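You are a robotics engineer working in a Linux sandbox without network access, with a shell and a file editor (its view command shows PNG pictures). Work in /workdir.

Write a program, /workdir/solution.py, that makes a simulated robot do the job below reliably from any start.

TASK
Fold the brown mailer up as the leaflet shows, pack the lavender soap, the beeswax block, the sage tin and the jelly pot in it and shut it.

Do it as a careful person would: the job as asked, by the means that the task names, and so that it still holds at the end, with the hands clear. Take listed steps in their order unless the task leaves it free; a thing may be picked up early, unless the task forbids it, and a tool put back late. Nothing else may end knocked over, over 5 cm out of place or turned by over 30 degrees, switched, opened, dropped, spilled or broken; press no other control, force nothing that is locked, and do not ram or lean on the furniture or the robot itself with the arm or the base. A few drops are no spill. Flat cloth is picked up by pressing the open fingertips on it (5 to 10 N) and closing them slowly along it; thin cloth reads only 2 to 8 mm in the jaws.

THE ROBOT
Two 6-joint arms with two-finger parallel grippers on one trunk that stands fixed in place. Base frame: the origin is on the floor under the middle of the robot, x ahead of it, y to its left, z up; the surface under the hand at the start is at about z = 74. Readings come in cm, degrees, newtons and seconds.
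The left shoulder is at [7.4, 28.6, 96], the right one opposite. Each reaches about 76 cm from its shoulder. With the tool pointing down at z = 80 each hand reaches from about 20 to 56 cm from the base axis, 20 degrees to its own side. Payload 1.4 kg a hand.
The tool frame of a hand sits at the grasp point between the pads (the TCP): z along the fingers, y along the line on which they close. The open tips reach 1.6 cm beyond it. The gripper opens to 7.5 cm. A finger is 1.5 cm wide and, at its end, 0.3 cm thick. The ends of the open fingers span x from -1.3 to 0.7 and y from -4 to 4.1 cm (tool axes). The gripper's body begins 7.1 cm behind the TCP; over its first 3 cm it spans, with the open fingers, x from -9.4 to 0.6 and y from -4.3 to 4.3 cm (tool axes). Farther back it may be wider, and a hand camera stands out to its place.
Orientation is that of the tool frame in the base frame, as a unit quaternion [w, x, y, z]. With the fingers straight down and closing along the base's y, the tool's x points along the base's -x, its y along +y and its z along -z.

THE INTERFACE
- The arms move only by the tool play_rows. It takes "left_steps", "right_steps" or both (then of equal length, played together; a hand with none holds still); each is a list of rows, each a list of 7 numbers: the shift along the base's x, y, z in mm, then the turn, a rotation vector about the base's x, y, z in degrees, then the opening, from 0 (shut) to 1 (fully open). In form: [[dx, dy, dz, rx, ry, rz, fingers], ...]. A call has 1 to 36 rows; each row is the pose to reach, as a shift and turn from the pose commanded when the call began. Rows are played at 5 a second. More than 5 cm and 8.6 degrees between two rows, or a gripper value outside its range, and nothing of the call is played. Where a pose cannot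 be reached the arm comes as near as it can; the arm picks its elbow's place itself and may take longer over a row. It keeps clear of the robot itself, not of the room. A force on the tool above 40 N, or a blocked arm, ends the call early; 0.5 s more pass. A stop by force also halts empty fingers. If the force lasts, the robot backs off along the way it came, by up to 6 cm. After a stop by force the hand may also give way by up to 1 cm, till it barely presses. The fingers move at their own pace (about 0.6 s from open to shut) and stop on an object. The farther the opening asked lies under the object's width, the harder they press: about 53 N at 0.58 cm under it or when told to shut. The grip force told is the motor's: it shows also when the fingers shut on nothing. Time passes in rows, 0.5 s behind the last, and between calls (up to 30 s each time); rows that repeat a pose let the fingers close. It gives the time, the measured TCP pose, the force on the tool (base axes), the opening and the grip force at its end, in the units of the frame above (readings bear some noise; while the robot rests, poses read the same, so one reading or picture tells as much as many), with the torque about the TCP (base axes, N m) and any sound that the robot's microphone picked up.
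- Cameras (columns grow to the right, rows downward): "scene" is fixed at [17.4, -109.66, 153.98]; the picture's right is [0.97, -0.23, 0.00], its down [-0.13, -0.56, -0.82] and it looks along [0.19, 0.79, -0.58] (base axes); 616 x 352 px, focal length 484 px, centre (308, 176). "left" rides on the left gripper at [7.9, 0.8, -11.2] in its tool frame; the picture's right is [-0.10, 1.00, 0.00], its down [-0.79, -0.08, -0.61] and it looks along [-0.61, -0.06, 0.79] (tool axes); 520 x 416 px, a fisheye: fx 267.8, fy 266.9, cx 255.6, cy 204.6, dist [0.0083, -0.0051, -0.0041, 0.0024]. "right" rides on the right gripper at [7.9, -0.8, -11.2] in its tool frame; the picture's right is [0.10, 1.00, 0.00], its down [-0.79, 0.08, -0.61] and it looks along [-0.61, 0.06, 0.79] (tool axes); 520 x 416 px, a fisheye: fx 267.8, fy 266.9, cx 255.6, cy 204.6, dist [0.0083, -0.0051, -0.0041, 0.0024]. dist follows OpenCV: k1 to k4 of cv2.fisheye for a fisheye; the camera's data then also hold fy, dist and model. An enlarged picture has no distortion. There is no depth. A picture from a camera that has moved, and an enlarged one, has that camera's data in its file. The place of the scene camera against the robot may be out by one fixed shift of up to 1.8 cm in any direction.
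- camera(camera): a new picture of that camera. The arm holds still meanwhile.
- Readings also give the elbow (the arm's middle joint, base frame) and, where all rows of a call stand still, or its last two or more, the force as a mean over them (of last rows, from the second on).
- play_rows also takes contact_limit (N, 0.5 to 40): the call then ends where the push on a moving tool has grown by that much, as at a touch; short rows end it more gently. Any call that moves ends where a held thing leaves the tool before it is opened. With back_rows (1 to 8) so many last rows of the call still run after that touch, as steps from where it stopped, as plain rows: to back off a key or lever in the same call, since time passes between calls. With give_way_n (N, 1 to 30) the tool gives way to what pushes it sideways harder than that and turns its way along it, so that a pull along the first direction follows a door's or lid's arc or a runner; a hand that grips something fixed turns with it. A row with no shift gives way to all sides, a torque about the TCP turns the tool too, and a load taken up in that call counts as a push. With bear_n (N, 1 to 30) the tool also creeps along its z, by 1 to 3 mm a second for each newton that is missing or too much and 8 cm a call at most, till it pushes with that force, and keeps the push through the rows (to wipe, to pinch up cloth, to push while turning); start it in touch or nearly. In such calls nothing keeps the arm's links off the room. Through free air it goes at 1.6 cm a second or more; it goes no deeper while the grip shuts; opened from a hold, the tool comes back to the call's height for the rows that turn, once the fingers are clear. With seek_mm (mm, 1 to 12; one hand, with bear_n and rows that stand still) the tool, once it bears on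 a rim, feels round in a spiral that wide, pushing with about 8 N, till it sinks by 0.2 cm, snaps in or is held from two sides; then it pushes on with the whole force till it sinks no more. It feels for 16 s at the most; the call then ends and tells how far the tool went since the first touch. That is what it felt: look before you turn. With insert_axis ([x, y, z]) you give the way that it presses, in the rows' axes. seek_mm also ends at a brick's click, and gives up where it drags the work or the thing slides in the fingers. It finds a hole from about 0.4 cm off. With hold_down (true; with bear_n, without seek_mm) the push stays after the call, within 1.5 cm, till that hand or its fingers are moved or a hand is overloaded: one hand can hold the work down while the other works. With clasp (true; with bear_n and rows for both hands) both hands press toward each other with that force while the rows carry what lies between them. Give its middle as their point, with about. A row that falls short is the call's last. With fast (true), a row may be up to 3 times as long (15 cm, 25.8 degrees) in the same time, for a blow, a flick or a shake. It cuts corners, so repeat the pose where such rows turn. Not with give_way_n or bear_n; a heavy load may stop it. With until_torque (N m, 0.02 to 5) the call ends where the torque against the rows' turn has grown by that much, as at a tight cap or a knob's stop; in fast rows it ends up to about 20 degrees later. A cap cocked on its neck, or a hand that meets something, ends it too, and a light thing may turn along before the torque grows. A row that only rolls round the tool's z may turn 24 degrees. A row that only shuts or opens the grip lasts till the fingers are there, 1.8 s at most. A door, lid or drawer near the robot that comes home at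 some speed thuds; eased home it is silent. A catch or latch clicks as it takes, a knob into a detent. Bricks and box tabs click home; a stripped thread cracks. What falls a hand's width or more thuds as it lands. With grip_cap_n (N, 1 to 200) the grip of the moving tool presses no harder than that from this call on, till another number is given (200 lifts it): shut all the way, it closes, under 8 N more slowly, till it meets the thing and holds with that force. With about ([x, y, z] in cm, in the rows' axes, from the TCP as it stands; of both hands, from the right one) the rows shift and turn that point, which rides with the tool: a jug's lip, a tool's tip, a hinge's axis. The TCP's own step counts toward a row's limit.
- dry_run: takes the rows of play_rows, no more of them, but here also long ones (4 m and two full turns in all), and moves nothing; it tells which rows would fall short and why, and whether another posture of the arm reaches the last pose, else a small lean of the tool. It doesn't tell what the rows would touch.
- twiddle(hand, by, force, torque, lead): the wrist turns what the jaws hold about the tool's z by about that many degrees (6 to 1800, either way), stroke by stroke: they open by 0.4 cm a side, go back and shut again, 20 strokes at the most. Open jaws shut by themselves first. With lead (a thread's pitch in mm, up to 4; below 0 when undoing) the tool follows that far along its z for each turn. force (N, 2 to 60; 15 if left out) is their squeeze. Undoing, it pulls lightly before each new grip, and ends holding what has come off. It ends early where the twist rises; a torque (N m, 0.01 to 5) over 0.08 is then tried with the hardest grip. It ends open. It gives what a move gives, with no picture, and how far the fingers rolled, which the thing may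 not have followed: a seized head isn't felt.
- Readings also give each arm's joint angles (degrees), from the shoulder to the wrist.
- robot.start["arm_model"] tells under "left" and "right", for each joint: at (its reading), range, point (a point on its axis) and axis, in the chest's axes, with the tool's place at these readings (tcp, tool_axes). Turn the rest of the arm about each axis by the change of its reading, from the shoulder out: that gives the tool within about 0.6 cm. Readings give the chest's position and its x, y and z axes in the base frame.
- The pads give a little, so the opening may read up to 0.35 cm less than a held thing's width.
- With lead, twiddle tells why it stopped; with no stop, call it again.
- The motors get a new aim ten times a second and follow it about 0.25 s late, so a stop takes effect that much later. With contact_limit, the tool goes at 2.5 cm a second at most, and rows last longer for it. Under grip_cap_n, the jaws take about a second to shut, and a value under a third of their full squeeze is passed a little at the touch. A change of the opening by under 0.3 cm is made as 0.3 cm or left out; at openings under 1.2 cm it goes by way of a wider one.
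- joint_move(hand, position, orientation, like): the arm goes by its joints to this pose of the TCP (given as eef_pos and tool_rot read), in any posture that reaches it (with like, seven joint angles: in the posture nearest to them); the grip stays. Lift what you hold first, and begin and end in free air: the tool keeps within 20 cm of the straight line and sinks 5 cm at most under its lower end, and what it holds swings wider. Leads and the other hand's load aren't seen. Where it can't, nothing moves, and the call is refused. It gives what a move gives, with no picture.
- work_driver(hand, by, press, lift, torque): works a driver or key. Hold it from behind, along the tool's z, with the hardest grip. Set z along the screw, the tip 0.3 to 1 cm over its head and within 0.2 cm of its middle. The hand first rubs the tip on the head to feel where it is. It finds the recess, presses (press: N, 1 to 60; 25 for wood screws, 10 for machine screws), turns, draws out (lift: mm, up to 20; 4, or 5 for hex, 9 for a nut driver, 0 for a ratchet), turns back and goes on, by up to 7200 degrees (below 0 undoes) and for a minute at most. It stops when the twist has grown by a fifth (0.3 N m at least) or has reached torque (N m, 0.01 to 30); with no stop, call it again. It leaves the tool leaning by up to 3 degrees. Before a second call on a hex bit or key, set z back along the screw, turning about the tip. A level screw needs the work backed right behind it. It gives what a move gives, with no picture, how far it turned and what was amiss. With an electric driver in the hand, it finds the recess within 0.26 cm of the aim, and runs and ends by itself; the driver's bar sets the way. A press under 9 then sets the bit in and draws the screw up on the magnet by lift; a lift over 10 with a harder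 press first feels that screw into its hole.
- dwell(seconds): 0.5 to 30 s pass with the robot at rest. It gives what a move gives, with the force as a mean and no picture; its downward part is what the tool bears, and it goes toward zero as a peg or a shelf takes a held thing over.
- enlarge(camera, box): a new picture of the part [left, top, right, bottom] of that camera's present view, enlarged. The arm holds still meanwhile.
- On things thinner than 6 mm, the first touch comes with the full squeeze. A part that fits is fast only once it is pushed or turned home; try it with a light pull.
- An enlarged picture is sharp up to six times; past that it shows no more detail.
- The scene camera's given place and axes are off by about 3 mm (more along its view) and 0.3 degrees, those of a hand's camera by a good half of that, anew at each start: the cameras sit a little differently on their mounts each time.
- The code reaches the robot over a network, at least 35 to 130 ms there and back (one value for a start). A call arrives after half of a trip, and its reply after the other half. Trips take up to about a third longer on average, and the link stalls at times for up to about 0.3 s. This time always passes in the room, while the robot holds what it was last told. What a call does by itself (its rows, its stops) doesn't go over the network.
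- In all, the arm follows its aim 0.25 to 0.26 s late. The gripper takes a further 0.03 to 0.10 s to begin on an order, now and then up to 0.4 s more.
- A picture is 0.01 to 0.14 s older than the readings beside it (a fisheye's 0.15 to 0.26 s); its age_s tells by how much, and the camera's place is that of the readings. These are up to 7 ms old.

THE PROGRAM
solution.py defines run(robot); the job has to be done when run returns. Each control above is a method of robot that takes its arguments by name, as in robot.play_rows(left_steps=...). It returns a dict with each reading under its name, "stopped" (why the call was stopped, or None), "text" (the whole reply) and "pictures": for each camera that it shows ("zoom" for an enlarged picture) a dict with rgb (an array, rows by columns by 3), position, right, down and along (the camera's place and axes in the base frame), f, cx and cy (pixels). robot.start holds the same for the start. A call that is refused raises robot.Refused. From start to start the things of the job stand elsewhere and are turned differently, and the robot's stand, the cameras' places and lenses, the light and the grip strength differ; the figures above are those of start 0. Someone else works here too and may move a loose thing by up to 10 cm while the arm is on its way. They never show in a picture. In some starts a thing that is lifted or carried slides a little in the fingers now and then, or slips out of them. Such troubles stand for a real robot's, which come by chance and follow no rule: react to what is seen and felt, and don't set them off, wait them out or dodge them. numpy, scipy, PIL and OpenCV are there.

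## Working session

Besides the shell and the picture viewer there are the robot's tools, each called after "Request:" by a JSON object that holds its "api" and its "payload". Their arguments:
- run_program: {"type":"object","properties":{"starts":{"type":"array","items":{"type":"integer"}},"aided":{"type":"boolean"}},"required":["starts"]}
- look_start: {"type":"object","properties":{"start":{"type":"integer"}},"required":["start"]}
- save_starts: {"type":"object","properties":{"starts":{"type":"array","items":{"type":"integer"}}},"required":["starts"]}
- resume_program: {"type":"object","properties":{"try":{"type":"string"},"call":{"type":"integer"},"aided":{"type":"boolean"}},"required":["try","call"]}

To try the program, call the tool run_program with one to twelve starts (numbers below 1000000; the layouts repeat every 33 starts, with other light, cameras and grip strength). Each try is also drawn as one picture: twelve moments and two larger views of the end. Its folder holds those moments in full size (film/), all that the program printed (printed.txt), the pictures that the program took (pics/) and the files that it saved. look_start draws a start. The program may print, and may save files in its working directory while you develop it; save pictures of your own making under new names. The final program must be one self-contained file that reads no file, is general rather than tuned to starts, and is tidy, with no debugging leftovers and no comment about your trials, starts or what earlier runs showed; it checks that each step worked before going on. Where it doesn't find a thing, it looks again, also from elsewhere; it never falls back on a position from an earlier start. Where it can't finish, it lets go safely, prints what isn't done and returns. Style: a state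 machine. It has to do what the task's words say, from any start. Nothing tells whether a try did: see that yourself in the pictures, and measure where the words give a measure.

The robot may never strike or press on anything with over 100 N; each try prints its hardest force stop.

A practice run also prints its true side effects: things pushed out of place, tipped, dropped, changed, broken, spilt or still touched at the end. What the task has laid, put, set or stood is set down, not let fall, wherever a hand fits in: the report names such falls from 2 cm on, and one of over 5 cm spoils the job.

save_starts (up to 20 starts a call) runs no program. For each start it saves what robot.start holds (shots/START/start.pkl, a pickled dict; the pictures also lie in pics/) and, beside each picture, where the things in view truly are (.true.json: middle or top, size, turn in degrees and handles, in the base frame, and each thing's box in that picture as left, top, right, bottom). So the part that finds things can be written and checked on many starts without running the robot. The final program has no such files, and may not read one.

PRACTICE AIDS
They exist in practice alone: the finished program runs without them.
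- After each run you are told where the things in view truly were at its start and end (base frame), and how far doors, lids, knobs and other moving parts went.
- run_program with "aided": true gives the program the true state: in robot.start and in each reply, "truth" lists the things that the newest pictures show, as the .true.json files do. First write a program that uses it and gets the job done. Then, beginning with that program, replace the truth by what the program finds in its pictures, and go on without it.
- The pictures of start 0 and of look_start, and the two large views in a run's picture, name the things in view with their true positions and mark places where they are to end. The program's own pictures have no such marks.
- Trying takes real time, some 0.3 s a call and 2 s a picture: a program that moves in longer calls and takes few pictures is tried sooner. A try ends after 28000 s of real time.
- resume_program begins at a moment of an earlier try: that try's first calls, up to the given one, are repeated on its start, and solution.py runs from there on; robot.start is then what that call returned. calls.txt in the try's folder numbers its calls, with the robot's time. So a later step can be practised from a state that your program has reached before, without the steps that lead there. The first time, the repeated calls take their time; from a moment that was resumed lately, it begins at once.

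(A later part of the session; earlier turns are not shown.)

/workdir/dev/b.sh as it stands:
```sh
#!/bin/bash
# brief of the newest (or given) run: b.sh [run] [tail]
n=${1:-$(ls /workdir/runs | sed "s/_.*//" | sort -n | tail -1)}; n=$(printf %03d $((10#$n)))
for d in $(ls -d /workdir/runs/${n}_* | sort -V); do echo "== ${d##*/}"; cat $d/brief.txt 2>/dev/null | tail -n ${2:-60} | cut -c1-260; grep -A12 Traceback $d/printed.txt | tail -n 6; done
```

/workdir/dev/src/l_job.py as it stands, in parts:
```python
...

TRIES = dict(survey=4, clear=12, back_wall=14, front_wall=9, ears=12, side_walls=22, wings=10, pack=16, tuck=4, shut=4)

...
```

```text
start 10: the program ran to its end; ended at 2023 s after 838 calls; force stops 0; side effects: gift box lid is still touched; gift box flap is still touched; picture: runs/088_start10/film.png
truly, at the start (base frame, cm): brown mailer middle [35.2, 4.5, 74.1], turned -119.0 degrees; lavender soap middle [59.9, -21.7, 75.2], turned 106.0 degrees; brown mailer inside top [35.6, 4.3, 74.3], turned -119.0 degrees; beeswax block middle [53.8, 28.5, 75.0], turned 67.0 degrees; sage tin middle [23.4, 25.3, 75.2], turned 151.0 degrees; jelly pot middle [25.3, -32.3, 75.9], turned -128.0 degrees; brown mailer left front ear middle [33.0, 19.6, 74.1], turned to -0.0 degrees (shut 90.0, open 0.0); brown mailer right outer wall middle [29.0, -7.0, 74.1], turned to 0.0 degrees (shut 90.0, open 0.0); brown mailer right wall top middle [27.3, -10.0, 74.1], turned to 0.0 degrees (shut 90.0, open 0.0); brown mailer left outer wall middle [41.4, 15.9, 74.1], turned to 0.0 degrees (shut 90.0, open 0.0); brown mailer right back ear middle [37.4, -10.7, 74.1], turned to 0.0 degrees (shut 90.0, open 0.0); brown mailer right inner wall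 middle [25.7, -13.0, 74.1], turned to 0.0 degrees (shut 90.0, open 0.0); brown mailer left wall top middle [43.1, 19.0, 74.1], turned to 0.0 degrees (shut 90.0, open 0.0); brown mailer left inner wall middle [44.7, 22.0, 74.1], turned to 0.0 degrees (shut 90.0, open 0.0); brown mailer front wall middle [27.1, 8.9, 74.1], turned to 0.0 degrees (shut 90.0, open 0.0); brown mailer right front ear middle [21.3, -1.9, 74.1], turned to -0.0 degrees (shut 90.0, open 0.0)
truly, at the end (base frame, cm): brown mailer middle [31.4, 27.4, 82.0], turned -29.0 degrees; lavender soap middle [34.9, 22.3, 83.1], turned -117.0 degrees; brown mailer inside top [31.5, 27.7, 82.3], turned -29.0 degrees; beeswax block middle [29.5, 25.0, 82.3], turned 63.0 degrees; sage tin middle [24.6, 26.7, 81.9], turned 138.0 degrees; jelly pot middle [27.0, 30.2, 83.8], turned 14.0 degrees; brown mailer tuck flap middle [32.4, 32.3, 98.9], turned to 172.0 degrees (shut 90.0, open 0.0); brown mailer lid middle [32.7, 32.3, 95.7], turned to -17.7 degrees (shut 90.0, open 0.0); brown mailer left lid wing middle [24.1, 34.4, 95.2], turned to 92.7 degrees (shut 90.0, open 0.0); brown mailer back wall middle [33.5, 32.1, 86.7], turned to 87.7 degrees (shut 90.0, open 0.0); brown mailer right lid wing middle [39.0, 26.2, 96.8], turned to 95.3 degrees (shut 90.0, open 0.0); brown mailer left wall top middle [21.8, 30.7, 87.3], turned to 80.0 degrees (shut 90.0, open 0.0); brown mailer left back ear middle [24.0, 34.3, 85.1], turned to 89.5 degrees (shut 90.0, open 0.0); brown mailer left inner wall middle [22.7, 31.1, 84.4], turned to 99.3 degrees (shut 90.0, open 0.0); brown mailer left outer wall middle [22.2, 31.5, 84.2], turned to 89.6 degrees (shut 90.0, open 0.0); brown mailer right wall top middle [38.4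, 21.6, 88.9], turned to 89.9 degrees (shut 90.0, open 0.0)
truly, parts that move: brown mailer left front ear turns from 90 (shut) to 0 (open) degrees: -0 at the start, -20.4 to 151.4 on the way, 89.6 at the end; brown mailer right outer wall turns from 90 (shut) to 0 (open) degrees: 0 at the start, 0 to 90.4 on the way, 89.6 at the end; brown mailer right wall top turns from 90 (shut) to 0 (open) degrees: 0 at the start, 0 to 92.9 on the way, 89.9 at the end; brown mailer left outer wall turns from 90 (shut) to 0 (open) degrees: 0 at the start, -0.1 to 90.4 on the way, 89.6 at the end; brown mailer right back ear turns from 90 (shut) to 0 (open) degrees: 0 at the start, -23.4 to 149 on the way, 89.5 at the end; brown mailer right inner wall turns from 90 (shut) to 0 (open) degrees: 0 at the start, 0 to 111.6 on the way, 89.4 at the end; brown mailer left wall top turns from 90 (shut) to 0 (open) degrees: 0 at the start, 0 to 92.4 on the way, 80 at the end; brown mailer left inner wall turns from 90 (shut) to 0 (open) degrees: 0 at the start, 0 to 110.9 on the way, 99.3 at the end
pack: the sage tin is not in the fingers
pack: the sage tin is not in the fingers
pack: the lavender soap is not where it was
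shut: the left hand was stopped
shut: not found: the mailer

start 11: the program ran to its end; ended at 1794 s after 757 calls; force stops 0; side effects: none; picture: runs/088_start11/film.png
truly, at the start (base frame, cm): brown mailer middle [44.4, 5.7, 74.1], turned -55.0 degrees; lavender soap middle [58.8, -24.7, 75.2], turned 170.0 degrees; brown mailer inside top [44.7, 5.9, 74.3], turned -55.0 degrees; beeswax block middle [42.5, 31.4, 75.0], turned -110.0 degrees; sage tin middle [32.6, 31.6, 75.2], turned 131.0 degrees; jelly pot middle [50.2, -31.7, 75.9], turned -18.0 degrees; brown mailer left outer wall middle [36.9, 16.3, 74.1], turned to 0.0 degrees (shut 90.0, open 0.0); brown mailer left wall top middle [34.9, 19.2, 74.1], turned to 0.0 degrees (shut 90.0, open 0.0); brown mailer left inner wall middle [32.9, 22.0, 74.1], turned to 0.0 degrees (shut 90.0, open 0.0); brown mailer left front ear middle [29.8, 10.4, 74.1], turned to -0.0 degrees (shut 90.0, open 0.0); brown mailer left back ear middle [44.8, 21.0, 74.1], turned to 0.0 degrees (shut 90.0, open 0.0); brown mailer front wall middle [36.8, 0.4, 74.1], turned to 0.0 degrees (shut 90.0, open 0.0); brown mailer back wall middle [52.0, 11.0, 74.1], turned to -0.0 degrees (shut 90.0, open 0.0); brown mailer left lid wing middle [53.2, 25.4, 74.1], turned to 0.0 degrees (shut 90.0, open 0.0); brown mailer lid middle [59.4, 16.3, 74.1], turned to -0.0 degrees (shut 90.0, open 0.0); brown mailer right outer wall middle [51.8, -4.9, 74.1], turned to 0.0 degrees (shut 90.0, open 0.0)
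truly, at the end (base frame, cm): brown mailer middle [43.3, 0.7, 74.1], turned -99.0 degrees; lavender soap middle [42.5, -5.1, 75.5], turned 172.0 degrees; beeswax block middle [43.2, 0.5, 75.3], turned 171.0 degrees; sage tin middle [42.0, 5.8, 75.5], turned 46.0 degrees; jelly pot middle [47.0, 4.4, 76.2], turned -58.0 degrees; brown mailer tuck flap middle [38.6, 1.5, 88.8], turned to 58.9 degrees (shut 90.0, open 0.0); brown mailer right lid wing middle [42.2, -7.8, 83.4], turned to 93.5 degrees (shut 90.0, open 0.0); brown mailer left lid wing middle [44.9, 9.1, 83.4], turned to 93.8 degrees (shut 90.0, open 0.0); brown mailer right wall top middle [41.8, -8.7, 80.4], turned to 93.9 degrees (shut 90.0, open 0.0); brown mailer lid middle [45.3, 0.4, 84.9], turned to 41.4 degrees (shut 90.0, open 0.0); brown mailer left wall top middle [44.8, 10.1, 80.4], turned to 90.7 degrees (shut 90.0, open 0.0); brown mailer right outer wall middle [41.7, -9.0, 77.3], turned to 89.6 degrees (shut 90.0, open 0.0); brown mailer right inner wall middle [41.8, -8.3, 77.3], turned to 85.4 degrees (shut 90.0, open 0.0); brown mailer left outer wall middle [44.8, 10.4, 77.3], turned to 89.6 degrees (shut 90.0, open 0.0); brown mailer front wall middle [37.2, 1.7, 77.3], turned to 89.6 degrees (shut 90.0, open 0.0); brown mailer back wall middle [49.3, -0.3, 77.3], turned to 90.9 degrees (shut 90.0, open 0.0)
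truly, parts that move: brown mailer left outer wall turns from 90 (shut) to 0 (open) degrees: 0 at the start, -0.2 to 90.4 on the way, 89.6 at the end; brown mailer left wall top turns from 90 (shut) to 0 (open) degrees: 0 at the start, 0 to 91.9 on the way, 90.7 at the end; brown mailer left inner wall turns from 90 (shut) to 0 (open) degrees: 0 at the start, 0 to 105.1 on the way, 88.7 at the end; brown mailer left front ear turns from 90 (shut) to 0 (open) degrees: -0 at the start, -27.8 to 151.6 on the way, 89.5 at the end; brown mailer left back ear turns from 90 (shut) to 0 (open) degrees: 0 at the start, -17.7 to 150 on the way, 89.6 at the end; brown mailer front wall turns from 90 (shut) to 0 (open) degrees: 0 at the start, 0 to 148.2 on the way, 89.6 at the end; brown mailer back wall turns from 90 (shut) to 0 (open) degrees: -0 at the start, -0.1 to 91 on the way, 90.9 at the end; brown mailer left lid wing turns from 90 (shut) to 0 (open) degrees: 0 at the start, -3.9 to 162.2 on the way, 93.8 at the end
shut: the left hand was stopped
shut: not found: the mailer

start 12: the program ran to its end; ended at 1280 s after 503 calls; force stops 1, the hardest at 40 N; side effects: gift box left side is still touched; gift box left inner is still touched; gift box right dust is still touched; gift box right side is still touched; picture: runs/088_start12/film.png
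truly, at the start (base frame, cm): brown mailer middle [28.2, -0.6, 74.1], turned -64.0 degrees; lavender soap middle [50.8, -15.1, 75.2], turned 63.0 degrees; brown mailer inside top [28.6, -0.4, 74.3], turned -64.0 degrees; beeswax block middle [47.5, 32.8, 75.0], turned 177.0 degrees; sage tin middle [26.4, 39.2, 75.2], turned -132.0 degrees; jelly pot middle [20.7, -23.6, 75.9], turned -99.0 degrees; brown mailer left back ear middle [31.0, 14.5, 74.1], turned to 0.0 degrees (shut 90.0, open 0.0); brown mailer left lid wing middle [39.9, 17.5, 74.1], turned to 0.0 degrees (shut 90.0, open 0.0); brown mailer left wall top middle [20.9, 14.2, 74.1], turned to 0.0 degrees (shut 90.0, open 0.0); brown mailer left inner wall middle [19.3, 17.3, 74.1], turned to 0.0 degrees (shut 90.0, open 0.0); brown mailer left outer wall middle [22.4, 11.1, 74.1], turned to 0.0 degrees (shut 90.0, open 0.0); brown mailer right front ear middle [25.4, -15.6, 74.1], turned to -0.0 degrees (shut 90.0, open 0.0); brown mailer front wall middle [19.9, -4.7, 74.1], turned to 0.0 degrees (shut 90.0, open 0.0); brown mailer right outer wall middle [34.0, -12.2, 74.1], turned to 0.0 degrees (shut 90.0, open 0.0); brown mailer lid middle [44.7, 7.6, 74.1], turned to -0.0 degrees (shut 90.0, open 0.0); brown mailer back wall middle [36.5, 3.6, 74.1], turned to -0.0 degrees (shut 90.0, open 0.0)
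truly, at the end (base frame, cm): brown mailer middle [35.6, 2.7, 93.2], turned -110.0 degrees; lavender soap middle [45.0, -35.6, 75.2], turned -9.0 degrees; beeswax block middle [47.5, 32.8, 75.0], turned 177.0 degrees; sage tin middle [26.4, 39.2, 75.2], turned -132.0 degrees; jelly pot middle [20.7, -23.6, 75.9], turned -99.0 degrees; brown mailer left inner wall middle [40.2, 11.2, 93.9], turned to 102.4 degrees (shut 90.0, open 0.0); brown mailer left outer wall middle [40.4, 11.8, 93.6], turned to 90.4 degrees (shut 90.0, open 0.0); brown mailer left front ear middle [37.4, 13.0, 95.0], turned to 90.0 degrees (shut 90.0, open 0.0); brown mailer left wall top middle [41.7, 11.7, 96.5], turned to 78.0 degrees (shut 90.0, open 0.0); brown mailer right outer wall middle [33.9, -6.1, 98.4], turned to 90.4 degrees (shut 90.0, open 0.0); brown mailer right inner wall middle [34.1, -5.4, 98.2], turned to 85.9 degrees (shut 90.0, open 0.0); brown mailer right wall top middle [35.5, -5.5, 101.1], turned to 93.4 degrees (shut 90.0, open 0.0); brown mailer right lid wing middle [42.5, -8.8, 104.5], turned to 12.7 degrees (shut 90.0, open 0.0); brown mailer front wall middle [32.0, 5.4, 98.5], turned to 88.0 degrees (shut 90.0, open 0.0); brown mailer left lid wing middle [50.2, 11.1, 98.8], turned to -0.9 degrees (shut 90.0, open 0.0); brown mailer back wall middle [42.2, 0.3, 93.4], turned to 88.1 degrees (shut 90.0, open 0.0)
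truly, parts that move: brown mailer left back ear turns from 90 (shut) to 0 (open) degrees: 0 at the start, -14.9 to 153.3 on the way, 90 at the end; brown mailer left lid wing turns from 90 (shut) to 0 (open) degrees: 0 at the start, -3.9 to 7.2 on the way, -0.9 at the end; brown mailer left wall top turns from 90 (shut) to 0 (open) degrees: 0 at the start, 0 to 92.5 on the way, 78 at the end; brown mailer left inner wall turns from 90 (shut) to 0 (open) degrees: 0 at the start, 0 to 109 on the way, 102.4 at the end; brown mailer left outer wall turns from 90 (shut) to 0 (open) degrees: 0 at the start, 0 to 90.4 on the way, 90.4 at the end; brown mailer right front ear turns from 90 (shut) to 0 (open) degrees: -0 at the start, -22.9 to 154.7 on the way, 89.5 at the end; brown mailer front wall turns from 90 (shut) to 0 (open) degrees: 0 at the start, 0 to 146.1 on the way, 88 at the end; brown mailer right outer wall turns from 90 (shut) to 0 (open) degrees: 0 at the start, -0.1 to 90.4 on the way, 90.4 at the end
side_walls: the left hand was stopped
side_walls: not found: the mailer

start 13: the program ran to its end; ended at 1183 s after 500 calls; force stops 0; side effects: none; picture: runs/088_start13/film.png
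truly, at the start (base frame, cm): brown mailer middle [35.6, -8.7, 74.1], turned -106.0 degrees; lavender soap middle [57.1, -30.9, 75.2], turned -87.0 degrees; brown mailer inside top [36.0, -8.8, 74.3], turned -106.0 degrees; beeswax block middle [40.1, 28.6, 75.0], turned 69.0 degrees; sage tin middle [30.0, 24.7, 75.2], turned 97.0 degrees; jelly pot middle [51.2, -38.6, 75.9], turned 95.0 degrees; brown mailer left front ear middle [30.3, 5.6, 74.1], turned to -0.0 degrees (shut 90.0, open 0.0); brown mailer left wall top middle [40.3, 7.1, 74.1], turned to 0.0 degrees (shut 90.0, open 0.0); brown mailer left outer wall middle [39.3, 3.8, 74.1], turned to 0.0 degrees (shut 90.0, open 0.0); brown mailer left inner wall middle [41.3, 10.4, 74.1], turned to 0.0 degrees (shut 90.0, open 0.0); brown mailer front wall middle [26.7, -6.1, 74.1], turned to 0.0 degrees (shut 90.0, open 0.0); brown mailer left back ear middle [47.9, 0.4, 74.1], turned to 0.0 degrees (shut 90.0, open 0.0); brown mailer back wall middle [44.6, -11.3, 74.1], turned to -0.0 degrees (shut 90.0, open 0.0); brown mailer right front ear middle [23.4, -17.8, 74.1], turned to -0.0 degrees (shut 90.0, open 0.0); brown mailer left lid wing middle [56.6, -3.4, 74.1], turned to 0.0 degrees (shut 90.0, open 0.0); brown mailer right inner wall middle [30.0, -27.8, 74.1], turned to 0.0 degrees (shut 90.0, open 0.0)
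truly, at the end (base frame, cm): brown mailer middle [41.1, 0.0, 74.1], turned -97.0 degrees; lavender soap middle [59.1, -39.5, 75.2], turned -8.0 degrees; brown mailer inside top [41.5, -0.1, 74.3], turned -97.0 degrees; sage tin middle [35.9, 38.5, 75.2], turned 113.0 degrees; jelly pot middle [44.4, -48.0, 75.9], turned 40.0 degrees; brown mailer tuck flap middle [41.8, -0.1, 94.1], turned to -0.0 degrees (shut 90.0, open 0.0); brown mailer right lid wing middle [43.6, -11.4, 86.0], turned to 5.1 degrees (shut 90.0, open 0.0); brown mailer lid middle [45.1, -0.5, 86.0], turned to 24.3 degrees (shut 90.0, open 0.0); brown mailer right front ear middle [36.6, -9.0, 77.2], turned to 91.4 degrees (shut 90.0, open 0.0); brown mailer right back ear middle [43.5, -9.6, 77.3], turned to 94.8 degrees (shut 90.0, open 0.0); brown mailer front wall middle [34.9, 0.7, 77.3], turned to 89.1 degrees (shut 90.0, open 0.0); brown mailer right outer wall middle [39.6, -13.0, 74.1], turned to -0.0 degrees (shut 90.0, open 0.0); brown mailer back wall middle [47.3, -0.8, 77.3], turned to 88.1 degrees (shut 90.0, open 0.0); brown mailer right wall top middle [39.2, -16.4, 74.2], turned to 0.3 degrees (shut 90.0, open 0.0); brown mailer left lid wing middle [46.3, 10.5, 86.1], turned to 0.8 degrees (shut 90.0, open 0.0); brown mailer right inner wall middle [38.8, -19.8, 74.2], turned to -0.2 degrees (shut 90.0, open 0.0)
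truly, parts that move: brown mailer left front ear turns from 90 (shut) to 0 (open) degrees: -0 at the start, -27.8 to 161.8 on the way, 96.9 at the end; brown mailer left wall top turns from 90 (shut) to 0 (open) degrees: 0 at the start, 0 to 8.9 on the way, 1.3 at the end; brown mailer left outer wall turns from 90 (shut) to 0 (open) degrees: 0 at the start, -0.3 to 53.2 on the way, 31.9 at the end; brown mailer left inner wall turns from 90 (shut) to 0 (open) degrees: 0 at the start, -0.3 to 8.3 on the way, 1.3 at the end; brown mailer front wall turns from 90 (shut) to 0 (open) degrees: 0 at the start, 0 to 148.2 on the way, 89.1 at the end; brown mailer left back ear turns from 90 (shut) to 0 (open) degrees: 0 at the start, -15.1 to 143.4 on the way, 85.6 at the end; brown mailer back wall turns from 90 (shut) to 0 (open) degrees: -0 at the start, -0 to 88.5 on the way, 88.1 at the end; brown mailer right front ear turns from 90 (shut) to 0 (open) degrees: -0 at the start, -27.8 to 153.2 on the way, 91.4 at the end
side_walls: the hands find no room
side_walls: the hands find no room

start 17: the program ran to its end; ended at 1587 s after 614 calls; force stops 0; side effects: gift box is still touched; picture: runs/088_start17/film.png
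truly, at the start (base frame, cm): brown mailer middle [43.4, -4.5, 74.1], turned -92.0 degrees; lavender soap middle [63.2, -26.3, 75.2], turned 121.0 degrees; brown mailer inside top [43.8, -4.5, 74.3], turned -92.0 degrees; beeswax block middle [51.2, 26.7, 75.0], turned 124.0 degrees; sage tin middle [33.2, 26.6, 75.2], turned -26.0 degrees; jelly pot middle [35.7, -35.0, 75.9], turned 10.0 degrees; brown mailer right front ear middle [33.8, -16.4, 74.1], turned to -0.0 degrees (shut 90.0, open 0.0); brown mailer right outer wall middle [42.9, -17.5, 74.1], turned to 0.0 degrees (shut 90.0, open 0.0); brown mailer right wall top middle [42.8, -21.0, 74.1], turned to 0.0 degrees (shut 90.0, open 0.0); brown mailer right inner wall middle [42.7, -24.4, 74.1], turned to 0.0 degrees (shut 90.0, open 0.0); brown mailer left front ear middle [34.7, 8.0, 74.1], turned to -0.0 degrees (shut 90.0, open 0.0); brown mailer front wall middle [34.1, -4.2, 74.1], turned to 0.0 degrees (shut 90.0, open 0.0); brown mailer left wall top middle [44.0, 12.0, 74.1], turned to 0.0 degrees (shut 90.0, open 0.0); brown mailer left outer wall middle [43.9, 8.5, 74.1], turned to 0.0 degrees (shut 90.0, open 0.0); brown mailer right back ear middle [52.1, -17.1, 74.1], turned to 0.0 degrees (shut 90.0, open 0.0); brown mailer left inner wall middle [44.1, 15.4, 74.1], turned to 0.0 degrees (shut 90.0, open 0.0)
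truly, at the end (base frame, cm): brown mailer middle [43.0, 1.4, 74.1], turned -95.0 degrees; lavender soap middle [42.6, -42.1, 75.2], turned 161.0 degrees; beeswax block middle [52.6, 29.5, 75.0], turned -179.0 degrees; sage tin middle [41.1, 35.9, 75.2], turned -2.0 degrees; jelly pot middle [35.7, -35.0, 75.9], turned 10.0 degrees; brown mailer back wall middle [49.2, 0.8, 77.3], turned to 88.0 degrees (shut 90.0, open 0.0); brown mailer front wall middle [36.8, 2.0, 77.3], turned to 89.2 degrees (shut 90.0, open 0.0); brown mailer left inner wall middle [43.8, 10.5, 77.4], turned to 95.4 degrees (shut 90.0, open 0.0); brown mailer left outer wall middle [43.9, 11.2, 77.3], turned to 89.6 degrees (shut 90.0, open 0.0); brown mailer right inner wall middle [41.6, -13.3, 78.7], turned to 8.6 degrees (shut 90.0, open 0.0); brown mailer left wall top middle [43.9, 10.9, 80.5], turned to 83.9 degrees (shut 90.0, open 0.0); brown mailer right front ear middle [38.7, -7.7, 77.2], turned to 90.3 degrees (shut 90.0, open 0.0); brown mailer right wall top middle [41.5, -14.5, 75.5], turned to 93.5 degrees (shut 90.0, open 0.0); brown mailer right back ear middle [45.6, -8.5, 77.3], turned to 87.6 degrees (shut 90.0, open 0.0); brown mailer lid middle [49.3, 0.8, 86.4], turned to 2.1 degrees (shut 90.0, open 0.0); brown mailer right outer wall middle [41.8, -11.5, 74.7], turned to 9.6 degrees (shut 90.0, open 0.0)
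truly, parts that move: brown mailer right front ear turns from 90 (shut) to 0 (open) degrees: -0 at the start, -23.2 to 151.1 on the way, 90.3 at the end; brown mailer right outer wall turns from 90 (shut) to 0 (open) degrees: 0 at the start, 0 to 34.6 on the way, 9.6 at the end; brown mailer right wall top turns from 90 (shut) to 0 (open) degrees: 0 at the start, 0 to 155.6 on the way, 93.5 at the end; brown mailer right inner wall turns from 90 (shut) to 0 (open) degrees: 0 at the start, -0.1 to 18.6 on the way, 8.6 at the end; brown mailer left front ear turns from 90 (shut) to 0 (open) degrees: -0 at the start, -23.2 to 163.1 on the way, 89.5 at the end; brown mailer front wall turns from 90 (shut) to 0 (open) degrees: 0 at the start, 0 to 146.2 on the way, 89.2 at the end; brown mailer left wall top turns from 90 (shut) to 0 (open) degrees: 0 at the start, 0 to 84 on the way, 83.9 at the end; brown mailer left outer wall turns from 90 (shut) to 0 (open) degrees: 0 at the start, 0 to 90.6 on the way, 89.6 at the end
side_walls: the mailer is not where it was

start 21: the program ran to its end; ended at 375 s after 195 calls; force stops 0; side effects: none; picture: runs/088_start21/film.png
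truly, at the start (base frame, cm): brown mailer middle [45.7, -14.9, 74.1], turned -117.0 degrees; lavender soap middle [50.7, -41.8, 75.2], turned 169.0 degrees; brown mailer inside top [46.1, -15.1, 74.3], turned -117.0 degrees; beeswax block middle [52.4, 15.4, 75.0], turned 147.0 degrees; sage tin middle [56.3, 24.7, 75.2], turned 17.0 degrees; jelly pot middle [40.0, -42.9, 75.9], turned -82.0 degrees; brown mailer right inner wall middle [36.6, -32.6, 74.1], turned to 0.0 degrees (shut 90.0, open 0.0); brown mailer right wall top middle [38.1, -29.5, 74.1], turned to 0.0 degrees (shut 90.0, open 0.0); brown mailer right outer wall middle [39.7, -26.4, 74.1], turned to 0.0 degrees (shut 90.0, open 0.0); brown mailer right front ear middle [31.9, -21.6, 74.1], turned to -0.0 degrees (shut 90.0, open 0.0); brown mailer right back ear middle [48.2, -30.0, 74.1], turned to 0.0 degrees (shut 90.0, open 0.0)
truly, at the end (base frame, cm): brown mailer middle [45.7, -14.9, 74.1], turned -117.0 degrees; lavender soap middle [50.5, -53.9, 75.2], turned 149.0 degrees; brown mailer inside top [46.1, -15.1, 74.3], turned -117.0 degrees; beeswax block middle [52.4, 15.4, 75.0], turned 147.0 degrees; sage tin middle [56.3, 24.7, 75.2], turned 17.0 degrees; jelly pot middle [41.5, -50.8, 75.9], turned -83.0 degrees; brown mailer left inner wall middle [54.9, 2.8, 74.1], turned to 0.0 degrees (shut 90.0, open 0.0); brown mailer left wall top middle [53.3, -0.3, 74.1], turned to 0.0 degrees (shut 90.0, open 0.0); brown mailer left front ear middle [43.2, 0.2, 74.1], turned to -0.0 degrees (shut 90.0, open 0.0); brown mailer left outer wall middle [51.7, -3.4, 74.1], turned to 0.0 degrees (shut 90.0, open 0.0); brown mailer right inner wall middle [36.6, -32.6, 74.1], turned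 to 0.0 degrees (shut 90.0, open 0.0); brown mailer left back ear middle [59.5, -8.3, 74.1], turned to 0.0 degrees (shut 90.0, open 0.0); brown mailer right wall top middle [38.1, -29.5, 74.1], turned to 0.0 degrees (shut 90.0, open 0.0); brown mailer right front ear middle [31.9, -21.6, 74.1], turned to -0.0 degrees (shut 90.0, open 0.0); brown mailer right outer wall middle [39.7, -26.4, 74.1], turned to 0.0 degrees (shut 90.0, open 0.0); brown mailer front wall middle [37.5, -10.6, 74.1], turned to 0.0 degrees (shut 90.0, open 0.0)
truly, parts that move: brown mailer right inner wall turns from 90 (shut) to 0 (open) degrees: 0 at the start, 0 to 0 on the way, 0 at the end; brown mailer right wall top turns from 90 (shut) to 0 (open) degrees: 0 at the start, 0 to 0 on the way, 0 at the end; brown mailer right outer wall turns from 90 (shut) to 0 (open) degrees: 0 at the start, 0 to 0 on the way, 0 at the end; brown mailer right front ear turns from 90 (shut) to 0 (open) degrees: -0 at the start, -0 to -0 on the way, -0 at the end; brown mailer right back ear turns from 90 (shut) to 0 (open) degrees: 0 at the start, 0 to 0 on the way, 0 at the end; brown mailer left front ear turns from 90 (shut) to 0 (open) degrees: -0 at the start, -0 to -0 on the way, -0 at the end; brown mailer front wall turns from 90 (shut) to 0 (open) degrees: 0 at the start, 0 to 0 on the way, 0 at the end; brown mailer left outer wall turns from 90 (shut) to 0 (open) degrees: 0 at the start, 0 to 0 on the way, 0 at the end
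clear: the beeswax block is not where it was
clear: the beeswax block is not where it was
clear: the beeswax block is not where it was
clear: the beeswax block is not where it was

start 23: the program ran to its end; ended at 1792 s after 774 calls; force stops 0; side effects: none; picture: runs/088_start23/film.png
truly, at the start (base frame, cm): brown mailer middle [35.3, -15.4, 74.1], turned -112.0 degrees; lavender soap middle [25.7, -41.4, 75.2], turned 22.0 degrees; brown mailer inside top [35.7, -15.5, 74.3], turned -112.0 degrees; beeswax block middle [39.9, 25.6, 75.0], turned -90.0 degrees; sage tin middle [29.8, 12.2, 75.2], turned -129.0 degrees; jelly pot middle [44.0, -43.4, 75.9], turned -57.0 degrees; brown mailer left front ear middle [31.5, -0.6, 74.1], turned to -0.0 degrees (shut 90.0, open 0.0); brown mailer right wall top middle [29.0, -30.6, 74.1], turned to 0.0 degrees (shut 90.0, open 0.0); brown mailer right outer wall middle [30.3, -27.4, 74.1], turned to 0.0 degrees (shut 90.0, open 0.0); brown mailer right inner wall middle [27.7, -33.8, 74.1], turned to 0.0 degrees (shut 90.0, open 0.0); brown mailer right front ear middle [22.1, -23.2, 74.1], turned to -0.0 degrees (shut 90.0, open 0.0); brown mailer front wall middle [26.7, -11.8, 74.1], turned to 0.0 degrees (shut 90.0, open 0.0); brown mailer right back ear middle [39.1, -30.2, 74.1], turned to 0.0 degrees (shut 90.0, open 0.0); brown mailer left outer wall middle [40.2, -3.4, 74.1], turned to 0.0 degrees (shut 90.0, open 0.0); brown mailer left wall top middle [41.6, -0.1, 74.1], turned to 0.0 degrees (shut 90.0, open 0.0); brown mailer left inner wall middle [42.9, 3.0, 74.1], turned to 0.0 degrees (shut 90.0, open 0.0)
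truly, at the end (base frame, cm): brown mailer middle [39.9, -0.8, 74.1], turned -91.0 degrees; lavender soap middle [25.7, -41.4, 75.2], turned 22.0 degrees; brown mailer inside top [40.3, -0.8, 74.3], turned -91.0 degrees; beeswax block middle [44.0, 32.4, 75.0], turned 5.0 degrees; sage tin middle [38.1, 4.4, 75.5], turned -26.0 degrees; jelly pot middle [43.4, 4.5, 76.2], turned -73.0 degrees; brown mailer right lid wing middle [43.9, -9.2, 86.6], turned to 97.9 degrees (shut 90.0, open 0.0); brown mailer tuck flap middle [46.5, -0.9, 95.2], turned to -0.0 degrees (shut 90.0, open 0.0); brown mailer right wall top middle [39.8, -10.3, 80.4], turned to 94.0 degrees (shut 90.0, open 0.0); brown mailer lid middle [46.3, -0.9, 86.4], turned to -0.7 degrees (shut 90.0, open 0.0); brown mailer right inner wall middle [39.8, -9.9, 77.3], turned to 85.3 degrees (shut 90.0, open 0.0); brown mailer right outer wall middle [39.8, -10.6, 77.3], turned to 89.6 degrees (shut 90.0, open 0.0); brown mailer front wall middle [33.8, -0.7, 77.3], turned to 89.5 degrees (shut 90.0, open 0.0); brown mailer left lid wing middle [44.1, 7.8, 86.6], turned to 90.6 degrees (shut 90.0, open 0.0); brown mailer back wall middle [46.1, -0.9, 77.3], turned to 89.3 degrees (shut 90.0, open 0.0); brown mailer left wall top middle [40.1, 8.7, 80.5], turned to 86.1 degrees (shut 90.0, open 0.0)
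truly, parts that move: brown mailer left front ear turns from 90 (shut) to 0 (open) degrees: -0 at the start, -27.8 to 148.7 on the way, 89.5 at the end; brown mailer right wall top turns from 90 (shut) to 0 (open) degrees: 0 at the start, 0 to 94.9 on the way, 94 at the end; brown mailer right outer wall turns from 90 (shut) to 0 (open) degrees: 0 at the start, -0.1 to 90.4 on the way, 89.6 at the end; brown mailer right inner wall turns from 90 (shut) to 0 (open) degrees: 0 at the start, 0 to 101 on the way, 85.3 at the end; brown mailer right front ear turns from 90 (shut) to 0 (open) degrees: -0 at the start, -27.8 to 159.5 on the way, 89.5 at the end; brown mailer front wall turns from 90 (shut) to 0 (open) degrees: 0 at the start, 0 to 148.1 on the way, 89.5 at the end; brown mailer right back ear turns from 90 (shut) to 0 (open) degrees: 0 at the start, -15.8 to 159.9 on the way, 89.5 at the end; brown mailer left outer wall turns from 90 (shut) to 0 (open) degrees: 0 at the start, 0 to 90.4 on the way, 89.6 at the end
pack: no hand can carry the lavender soap
pack: no hand can carry the lavender soap
pack: no hand can carry the lavender soap
pack: no hand can carry the lavender soap
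```

```bash
cd /workdir/dev; cp -r src old/src_088; ./b.sh 088 70 | cut -c1-150 | sed 's/back_wall/B/; s/front_wall/F/; s/side_walls/S/' | awk '/^==/{p=($2~/start(1|3|10|11)$/)} p'
```

```text
== 088_start1
#0 survey | BOX 43.4 6.8 -6
#16 B flick:r | beR 18
#38 B pry:r | back 18 wR 0(b12)
#81 B bend:back | back 42 wR 10
#104 B bend:back | back 87 lid 10(b7) beL -8 beR -3
#127 F haul scoop_front:l !! #180 Tro the mailer is not where it was @ inspect<gauge | BOX 49.0 22.1 -24 boxerr[-5.3 -21.6 20.8] front 20(b56
#180 recover | 
#191 F haul scoop_front:l !! #236 Tro the right hand slid off the mailer @ check_hold<shove<dev_shove<scoop_front | BOX 46.5 6.1 -9 boxerr[-2
#236 recover | BOX 44.1 5.6 -23 back 96(b84) lid -14(b3) beR -44(b-3) wR 10(b20)
#249 F haul haul !! #273 Tro the mailer is not where it was @ watch<haul<keep_on_bench | BOX 49.3 1.4 -18 boxerr[-5.8 -1.4 18.] back 97(b85) 
END #273 cpu 124 real 989
== 088_start3
#0 survey | BOX 33.7 5.3 -28
#16 clear | POT [41.7 -38.8 75.9]
#37 clear | SOAP [54. -30.1 75.2]
#59 B flick:l | beL 15
#83 B pry:l | back 18
#118 B bend:back | back 43 wR 6
#140 B bend:back haul | BOX 36.7 2.5 -15
#153 B bend:back | back 85(b89) lid 10(b6) beL -2
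#178 F haul scoop_front:l | BOX 44.6 1.0 -6 front 58(b53) back 74
#229 F haul bend:front | BOX 41.9 0.6 -6 front 96 feL -39(b-35) feR -39
#270 ears bend:feL | front 83 feL 91
#293 ears bend:beL | back 70 beL 88
#306 ears bend:feR | feR 94(b97)
#329 ears bend:beR | tuck 0(b12) beR 92
#340 S flick:r | tuck 0(b11) oR 33
#356 S bend:front | front 92 tuck 0(b11)
#380 S bend:back | back 86 tuck 0(b7)
#399 S roll:r=2 press_home:r | tuck 0(b6) oR 90 tR 83(b90) iR 96(b90) feR 90(b95)
#420 S flick:l | tuck 0(b6) oL 30 tR 83(b90) iR 96(b90) feR 90(b95)
#448 S roll:l !! #477 Tro the mailer is not where it was @ inspect<sprang_open | BOX 42.8 -3.1 -16 boxerr[-1.3 3.3 9.7] tuck 0(b6) oL 0(b48) 
#477 recover | tL 154(b31) iL 23(b44) feL 113(b94) beL 112(b119) oR 90(b96) tR 94(b88) feR 90(b96)
#488 S flick:l | tL 152(b30) iL 21(b62) feL 112(b93) beL 111(b119) tR 94(b88) feR 90(b95)
#511 S flick:l | tL 148(b30) iL 20(b64) feL 105(b93) beL 111(b120) tR 94(b88) feR 90(b95)
#528 S flick:l | oL 12(b18) tL 92(b-2) iL 11(b48) feL 91 beL 111(b120) tR 94(b88) feR 90(b95)
#550 S flick:l | oL 12(b17) tL 92(b-2) iL 11(b48) beL 111(b120) tR 94(b88) feR 90(b95)
END #564 cpu 204 real 2049
== 088_start10
#0 survey | BOX 35.2 4.5 -29
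#14 B flick:l | beL 13
#38 B pry:l | back 15
#78 B bend:back | back 43
#102 B bend:back | BOX 34.2 4.9 -25 back 86 beL -7 wL 6 beR -11
#129 F haul scoop_front:l | BOX 45.3 0.2 -10 back 82(b75) lid -1(b9) wR 1(b10)
#176 F haul scoop_front:l | BOX 44.1 0.1 -7 front 71 back 76
#225 F haul bend:front | BOX 41.6 0.3 -2 front 87 feL -9 feR -9
#264 ears bend:feL | front 74 feL 91
#288 ears bend:beL | back 70 beL 85
#299 ears bend:feR | feR 92
#323 ears bend:beR | beR 89
#338 S flick:r | oR 32
#355 S bend:front | front 87
#377 S bend:back | back 87 tR 1(b15)
#399 S roll:r=2 press_home:r | oR 90 tR 88 iR 91
#419 S flick:l | oL 32
#441 S roll:l=2 press_home:l | oL 90 tL 80(b90) iL 99(b90) beL 90(b86)
#467 wings turn_wing:l | oL 90(b97) tL 80(b90) iL 99(b90) wL 69
#491 wings bend:wL | lid -7(b-2) oL 90(b97) tL 80(b90) iL 99(b90) wL 93
#514 wings turn_wing:r | lid -1 oL 90(b97) tL 80(b89) iL 99(b90) oR 90(b95) wR 69(b66)
#541 wings bend:wR | oL 90(b97) tL 80(b89) iL 99(b90) wR 96
#565 pack | tL 80(b89) iL 99(b90) POT in[3.2 5. 2.2]
#590 pack !! #600 Tro the sage tin is not in the fingers @ check_grip<take_up | tL 80(b89) iL 99(b90)
#600 recover | oL 90(b98) tL 80(b89) iL 99(b90) oR 90(b98)
#612 pack !! #636 Tro the sage tin is not in the fingers @ check_grip<take_up | oL 90(b98) tL 80(b89) iL 99(b90) oR 90(b98)
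#636 recover | oL 90(b97) tL 80(b89) iL 99(b90) oR 90(b98)
#648 pack | oL 90(b97) tL 80(b89) iL 99(b90) oR 90(b84) TIN in[-1.8 4.5 1.5]
#685 pack !! #688 Tro the lavender soap is not where it was @ spot<take_up | oL 90(b97) tL 80(b89) iL 99(b90) oR 90(b84)
#688 recover | tL 80(b88) iL 99(b88) oR 90(b98)
#699 pack | tL 80(b88) iL 99(b88) SOAP in[-0.2 -5.4 1.5]
#738 pack | tL 80(b87) iL 99(b88) BLOCK in[-0.1 0.2 1.3]
#764 tuck turn_tuck | tuck 48 tL 80(b88) iL 99(b88)
#792 shut shut_lid !! #816 Tro the left hand was stopped @ shove<dev_shove<shut_lid | BOX 39.6 0.2 -1 back 91 lid 38(b-1) tuck 139(b50) tL 80(b88) iL 
#816 recover !! #827 Tro not found: the mailer @  | BOX 31.5 27.5 61 t17 boxerr[9.6 -27.2 -63.6] lid -17(b-1) tuck 172(b50) tL 80(b88) iL 99(b88) POT 
#827 recover !! #838 Tro not found: the mailer @  | boxerr[9.7 -27.1 -63.6] lid -18(b-1) tuck 172(b50) tL 80(b88) iL 99(b88)
END #838 cpu 279 real 2788
== 088_start11
#0 survey | BOX 44.4 5.7 35 SOAP [58.8 -24.7 75.2] err[-0.1 -0.9 -2.6]
#16 clear | BLOCK [41.9 44.8 75.]
#37 B flick:l | beL 17
#62 B pry:l | BOX 44.4 6.0 32 back 28
#100 B bend:back | back 42
#119 B bend:back | back 86 lid 10(b6) beL -2 beR -6
#144 F haul scoop_front:r | BOX 45.6 0.0 9 back 76
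#195 F haul scoop_front:r | BOX 43.6 0.7 7 front 44 back 71
#247 F haul bend:front | BOX 41.1 0.8 -1 front 88 feL -13 feR -13
#286 ears bend:feL | front 77 feL 91
#309 ears bend:beL | beL 90
#324 ears bend:feR | feR 95
#345 ears bend:beR | beR 85
#358 S flick:r | oR 32
#374 S bend:front | front 89
#398 S bend:back | back 86 oR 26
#418 S roll:r=2 press_home:r | oR 90 tR 93(b90) iR 86(b90) feR 90(b95) beR 90
#437 S flick:l | oL 33 feR 90(b95)
#465 S roll:l=2 press_home:l | oL 90 tL 89 iL 90 feR 90(b95)
#491 wings turn_wing:l | wL 69 oR 90(b97) feR 90(b95)
#517 wings bend:wL | lid -1(b3) wL 97(b94) oR 90(b96) feR 90(b95)
#541 wings turn_wing:r | BOX 41.1 0.7 -4 lid 4 oR 90(b96) feR 90(b95) wR 69
#565 wings bend:wR | lid -2 oR 90(b95) feR 90(b95) wR 94
#590 pack | oR 90(b95) feR 90(b95) POT in[3.2 4.3 2.2]
#616 pack | feR 90(b95) TIN in[-1.8 4.9 1.5]
#639 pack | feR 90(b95) SOAP in[0.1 -5.7 1.5]
#665 pack | feR 90(b95) BLOCK in[0.1 -0.1 1.3]
#690 tuck turn_tuck | tuck 52 feR 90(b95)
#716 shut shut_lid !! #735 Tro the left hand was stopped @ shove<dev_shove<shut_lid | BOX 43.2 0.5 -8 boxerr[-2. -0.6 4.6] back 91 lid 77(b-4) tuck 75
#735 recover !! #744 Tro not found: the mailer @  | boxerr[-2.1 -0.8 5.6] lid 41(b-4) tuck 59(b53) feR 90(b95)
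#744 recover !! #754 Tro not found: the mailer @  | boxerr[-2.1 -0.8 5.6] lid 41(b-4) tuck 59(b53) feR 90(b95)
END #754 cpu 257 real 2473
```

```bash
cd /workdir/dev; ./b.sh 088 70 | cut -c1-140 | sed 's/back_wall/B/; s/front_wall/F/; s/side_walls/S/' | awk '/^==/{p=($2~/start(5|12|13|17|21|23)$/)} p' | grep -v " ears bend\|recover | $"
```

```text
== 088_start5
#0 survey | BOX 44.5 -0.9 -28
#14 clear | SOAP [44.9 -44.5 75.2]
#37 clear | TIN [44.5 33.2 75.2]
#60 B flick:r | beR 15
#88 B pry:r | back 23
#124 B bend:back | back 43
#142 B bend:back | back 85 lid 8 beR -2
#166 F haul scoop_front:l | BOX 44.6 0.4 -8 front 59 back 75
#216 F haul bend:front | BOX 42.1 0.7 -5 front 89 feL -14(b-9) feR -14
#329 S flick:r | oR 32
#344 S bend:front | front 89
#362 S bend:back | back 86
#385 S roll:r press_home:r=2 | oR 90 tR 91 iR 89
#410 S flick:l | oL 30
#439 S roll:l !! #466 Tro the mailer is not where it was @ inspect<sprang_open | BOX 42.0 -3.7 -17 boxerr[-0.3 4.4 11.2] oL 0(b48) 
#466 recover | oL 14(b17) tL 93(b31) iL 15(b81) beL 89 tR 94(b88)
#478 S flick:l | tL 93(b32) iL 15(b82) tR 94(b87)
#501 S flick:l | tL 93(b32) iL 15(b82) tR 94(b87)
#515 S flick:l | oL 14(b8) tL 93(b32) iL 15(b82) tR 94(b87)
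#530 S flick:l | oL 14(b8) tL 93(b32) iL 15(b82) tR 94(b87)
END #546 cpu 181 real 1988
== 088_start12
#0 survey | BOX 28.2 -0.6 26
#14 clear | SOAP [45. -35.6 75.2]
#38 B flick:r | beR 17
#66 B pry:r | back 25
#103 B bend:back | back 44
#124 B bend:back haul | BOX 33.9 0.4 14
#142 B bend:back | back 85 lid 8 beR -2
#167 F haul scoop_front:r | BOX 45.1 0.4 5 front 15 back 75
#220 F scoop_front:r | front 63
#254 F haul bend:front | BOX 42.1 -0.3 2 front 87 feL -10(b-6) feR -10
#363 S flick:r | oR 32
#380 S bend:front | front 88
#398 S bend:back | back 86
#419 S roll:r=2 press_home:r | oR 90 tR 95(b90) iR 85(b90)
#437 S flick:l | oL 33 iR 85(b90)
#463 S roll:l !! #482 Tro the left hand was stopped @ shove<dev_shove<roll | oL 90(b32) tL 70(b2) iL 109(b2)
#482 recover !! #493 Tro not found: the mailer @  | BOX 35.1 2.9 -19 t36 boxerr[6.2 -3.3 21.2] oL 90(b32) tL 78(b2) iL 103(b2) wR 15(b-1)
#493 recover !! #503 Tro not found: the mailer @  | BOX 35.6 2.7 -20 t28 boxerr[5.7 -3.1 22.2] oL 90(b32) tL 78(b2) iL 102(b2) wR 13(b-1)
END #503 cpu 176 real 1811
== 088_start13
#0 survey | BOX 35.6 -8.7 -16 POT [51.2 -38.6 75.9] err[-1.3 2.6 0.]
#16 clear | POT [44.4 -48. 75.9]
#42 clear | SOAP [59.1 -39.5 75.2]
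#66 clear | BLOCK [44.6 32.7 75.]
#94 clear | TIN [35.9 38.5 75.2]
#115 B flick:l | 
#141 B flick:l | beL 16
#157 B pry:l | back 19
#195 B bend:back | back 43 wR 6
#219 B bend:back | back 85(b89) lid 8(b2) beL -2
#241 F haul scoop_front:l | BOX 43.3 -0.2 -8 front 17 back 74
#287 F scoop_front:l | BOX 41.1 0.1 -7 front 45 back 60 lid 19(b4)
#321 F bend:front | front 88 back 65(b61) lid 19(b4) feL -13 feR -13(b-6)
#423 S flick:l | back 70(b79) lid 19(b4) oL 33 wR 5(b-5)
#437 S bend:front | front 89 back 70(b82) lid 19(b4) wR 5(b-4)
#455 S bend:back | back 88 lid 24 wR 5(b-5)
#477 S roll:l !! #477 NoR the hands find no room @ choose<prepare<roll | wR 5(b-5)
#477 recover | wR 5(b-4)
#489 S roll:l !! #489 NoR the hands find no room @ choose<prepare<roll | wR 5(b-4)
#489 recover | lid 24(b19) wR 5(b-4)
#500 S roll:l !! #500 NoR the hands find no room @ choose<prepare<roll | lid 24(b19) wR 5(b-4)
END #500 cpu 132 real 1658
== 088_start17
#0 survey | BOX 43.4 -4.5 -2
#14 clear | TIN [41.1 35.9 75.2]
#43 clear | SOAP [42.6 -42.1 75.2]
#71 clear | BLOCK [52.6 29.5 75.]
#94 B flick:l | beL 11
#117 B pry:l | back 19
#155 B bend:back | back 41 beL 12(b21) wR 10
#175 B bend:back | back 84 lid 7 beL -2
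#194 B bend:back | lid 14
#207 F haul scoop_front:l | BOX 44.8 -1.1 -7 front 46 back 71
#257 F haul bend:front | BOX 42.7 -0.2 -6 front 87 feL -11 feR -11
#375 S flick:l | oL 34
#392 S bend:front | front 88
#412 S bend:back | back 87
#435 S roll:l=2 press_home:l | oL 90 tL 84(b89) iL 96(b89) feL 90(b97) beL 90(b93)
#454 S flick:r | tL 84(b89) iL 96(b89) feL 90(b97) oR 29
#476 S roll:r | BOX 43.3 1.0 -6 lid 3(b11) tuck 0(b-24) iL 95(b89) feL 91(b97) oR 2 tR 154(b30) iR 18(b35) feR 112(b118) beR 112(b8
#503 S flick:r !! #521 Tro the mailer is not where it was @ arrive<approach<prepare<flick | lid 3(b11) tuck 0(b-23) oL 90(b78) iL 9
#521 recover | tuck 0(b-14) oL 90(b97) iL 95(b89) feL 90(b97) oR 10(b4) tR 94(b70) iR 9(b40) feR 90(b78) beR 88 wR 30(b23)
#533 S bend:wR | oL 90(b98) iL 95(b89) feL 90(b97) oR 10(b4) tR 94(b72) iR 9(b37) feR 90(b78) wR -10
#553 S flick:r | oL 90(b98) iL 95(b89) feL 90(b97) tR 94(b72) iR 9(b36) feR 90(b78)
#569 S flick:r | oL 90(b98) iL 95(b89) feL 90(b97) tR 94(b71) iR 9(b36) feR 90(b78)
#584 S flick:r | oL 90(b98) iL 95(b89) feL 90(b97) tR 94(b71) iR 9(b36) feR 90(b78)
#599 S flick:r | oL 90(b98) iL 95(b89) feL 90(b97) tR 94(b71) iR 9(b36) feR 90(b78)
END #614 cpu 181 real 2192
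== 088_start21
#0 survey | BOX 45.7 -14.9 -27 SOAP [50.7 -41.8 75.2] err[1. 1.9 -3.4]
#16 clear | POT [41.5 -50.8 75.9]
#43 clear | SOAP [50.5 -53.9 75.2]
#69 clear !! #73 Tro the beeswax block is not where it was @ spot<take_up | 
#84 clear !! #104 Tro the beeswax block is not where it was @ spot<take_up | 
#115 clear !! #135 Tro the beeswax block is not where it was @ spot<take_up | 
#146 clear !! #166 Tro the beeswax block is not where it was @ spot<take_up | 
#177 clear !! #195 Tro the beeswax block is not where it was @ spot<take_up | 
END #195 cpu 26 real 330
== 088_start23
#0 survey | BOX 35.3 -15.4 -22
#14 clear | POT [42. -53.7 75.9]
#37 clear | BLOCK [44. 32.4 75.]
#60 clear | TIN [35.5 38.5 75.2]
#83 B flick:r | beR 21
#108 B pry:r | back 28
#147 B bend:back | back 43
#168 B bend:back | back 85 lid 8 beR -3
#191 F haul scoop_front:l | BOX 43.8 0.0 -8 front 18 back 75
#244 F haul scoop_front:l | front 64
#290 F haul bend:front | BOX 40.5 -0.1 1 front 88 feL -13 feR -13(b-8)
#401 S flick:r | oR 33
#416 S bend:front | front 89
#435 S bend:back | back 85
#456 S roll:r=2 press_home:r | oR 90 tR 94(b90) iR 85(b90) feR 90(b96) beR 90
#473 S flick:l | oL 30 iR 85(b90) feR 90(b96)
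#500 S roll:l | BOX 40.7 -2.5 -2 boxerr[0. 2.5 2.7] oL 50(b57) tL 52(b30) iL 44(b61) feR 90(b96)
#528 S roll:l=2 press_home:l | oL 90 tL 87 iL 92 feL 90(b83) feR 90(b97)
#555 wings haul turn_wing:l | BOX 39.9 -0.8 -1 back 90 oL 90(b96) feL 90(b84) wL 69 tR 94(b89) feR 90(b97)
#597 wings bend:wL | lid -4 feL 90(b84) wL 95(b99) tR 94(b89) feR 90(b97)
#624 wings turn_wing:r | lid 2 feL 90(b84) tR 94(b88) feR 90(b97) wR 70
#654 wings bend:wR | lid -5 feL 90(b84) oR 90(b95) tR 94(b89) feR 90(b97) wR 98(b94)
#680 pack | lid -1 feL 90(b84) tR 94(b89) feR 90(b97) POT in[3.4 5.4 2.2]
#706 pack | feL 90(b84) wL 91(b97) tR 94(b89) feR 90(b97) TIN in[-1.9 5.2 1.5]
#730 pack !! #730 NoR no hand can carry the lavender soap @ take_up | feL 90(b84) wL 91(b97) tR 94(b89) feR 90(b97)
#730 recover | oL 90(b97) feL 90(b84) oR 90(b97) tR 94(b88) feR 90(b97)
#741 pack !! #741 NoR no hand can carry the lavender soap @ take_up | oL 90(b97) feL 90(b84) oR 90(b97) tR 94(b88) feR 90(b97)
#741 recover | oL 90(b98) feL 90(b84) oR 90(b98) tR 94(b88) feR 90(b97)
#752 pack !! #752 NoR no hand can carry the lavender soap @ take_up | oL 90(b98) feL 90(b84) oR 90(b98) tR 94(b88) feR 90(b97)
#752 recover | oL 90(b97) feL 90(b84) oR 90(b97) tR 94(b88) feR 90(b97)
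#763 pack !! #763 NoR no hand can carry the lavender soap @ take_up | oL 90(b97) feL 90(b84) oR 90(b97) tR 94(b88) feR 90(b97)
#763 recover | oL 90(b98) feL 90(b84) oR 90(b99) tR 94(b88) feR 90(b97)
#774 pack !! #774 NoR no hand can carry the lavender soap @ take_up | oL 90(b98) feL 90(b84) oR 90(b99) tR 94(b88) feR 90(b97)
END #774 cpu 217 real 2377
```

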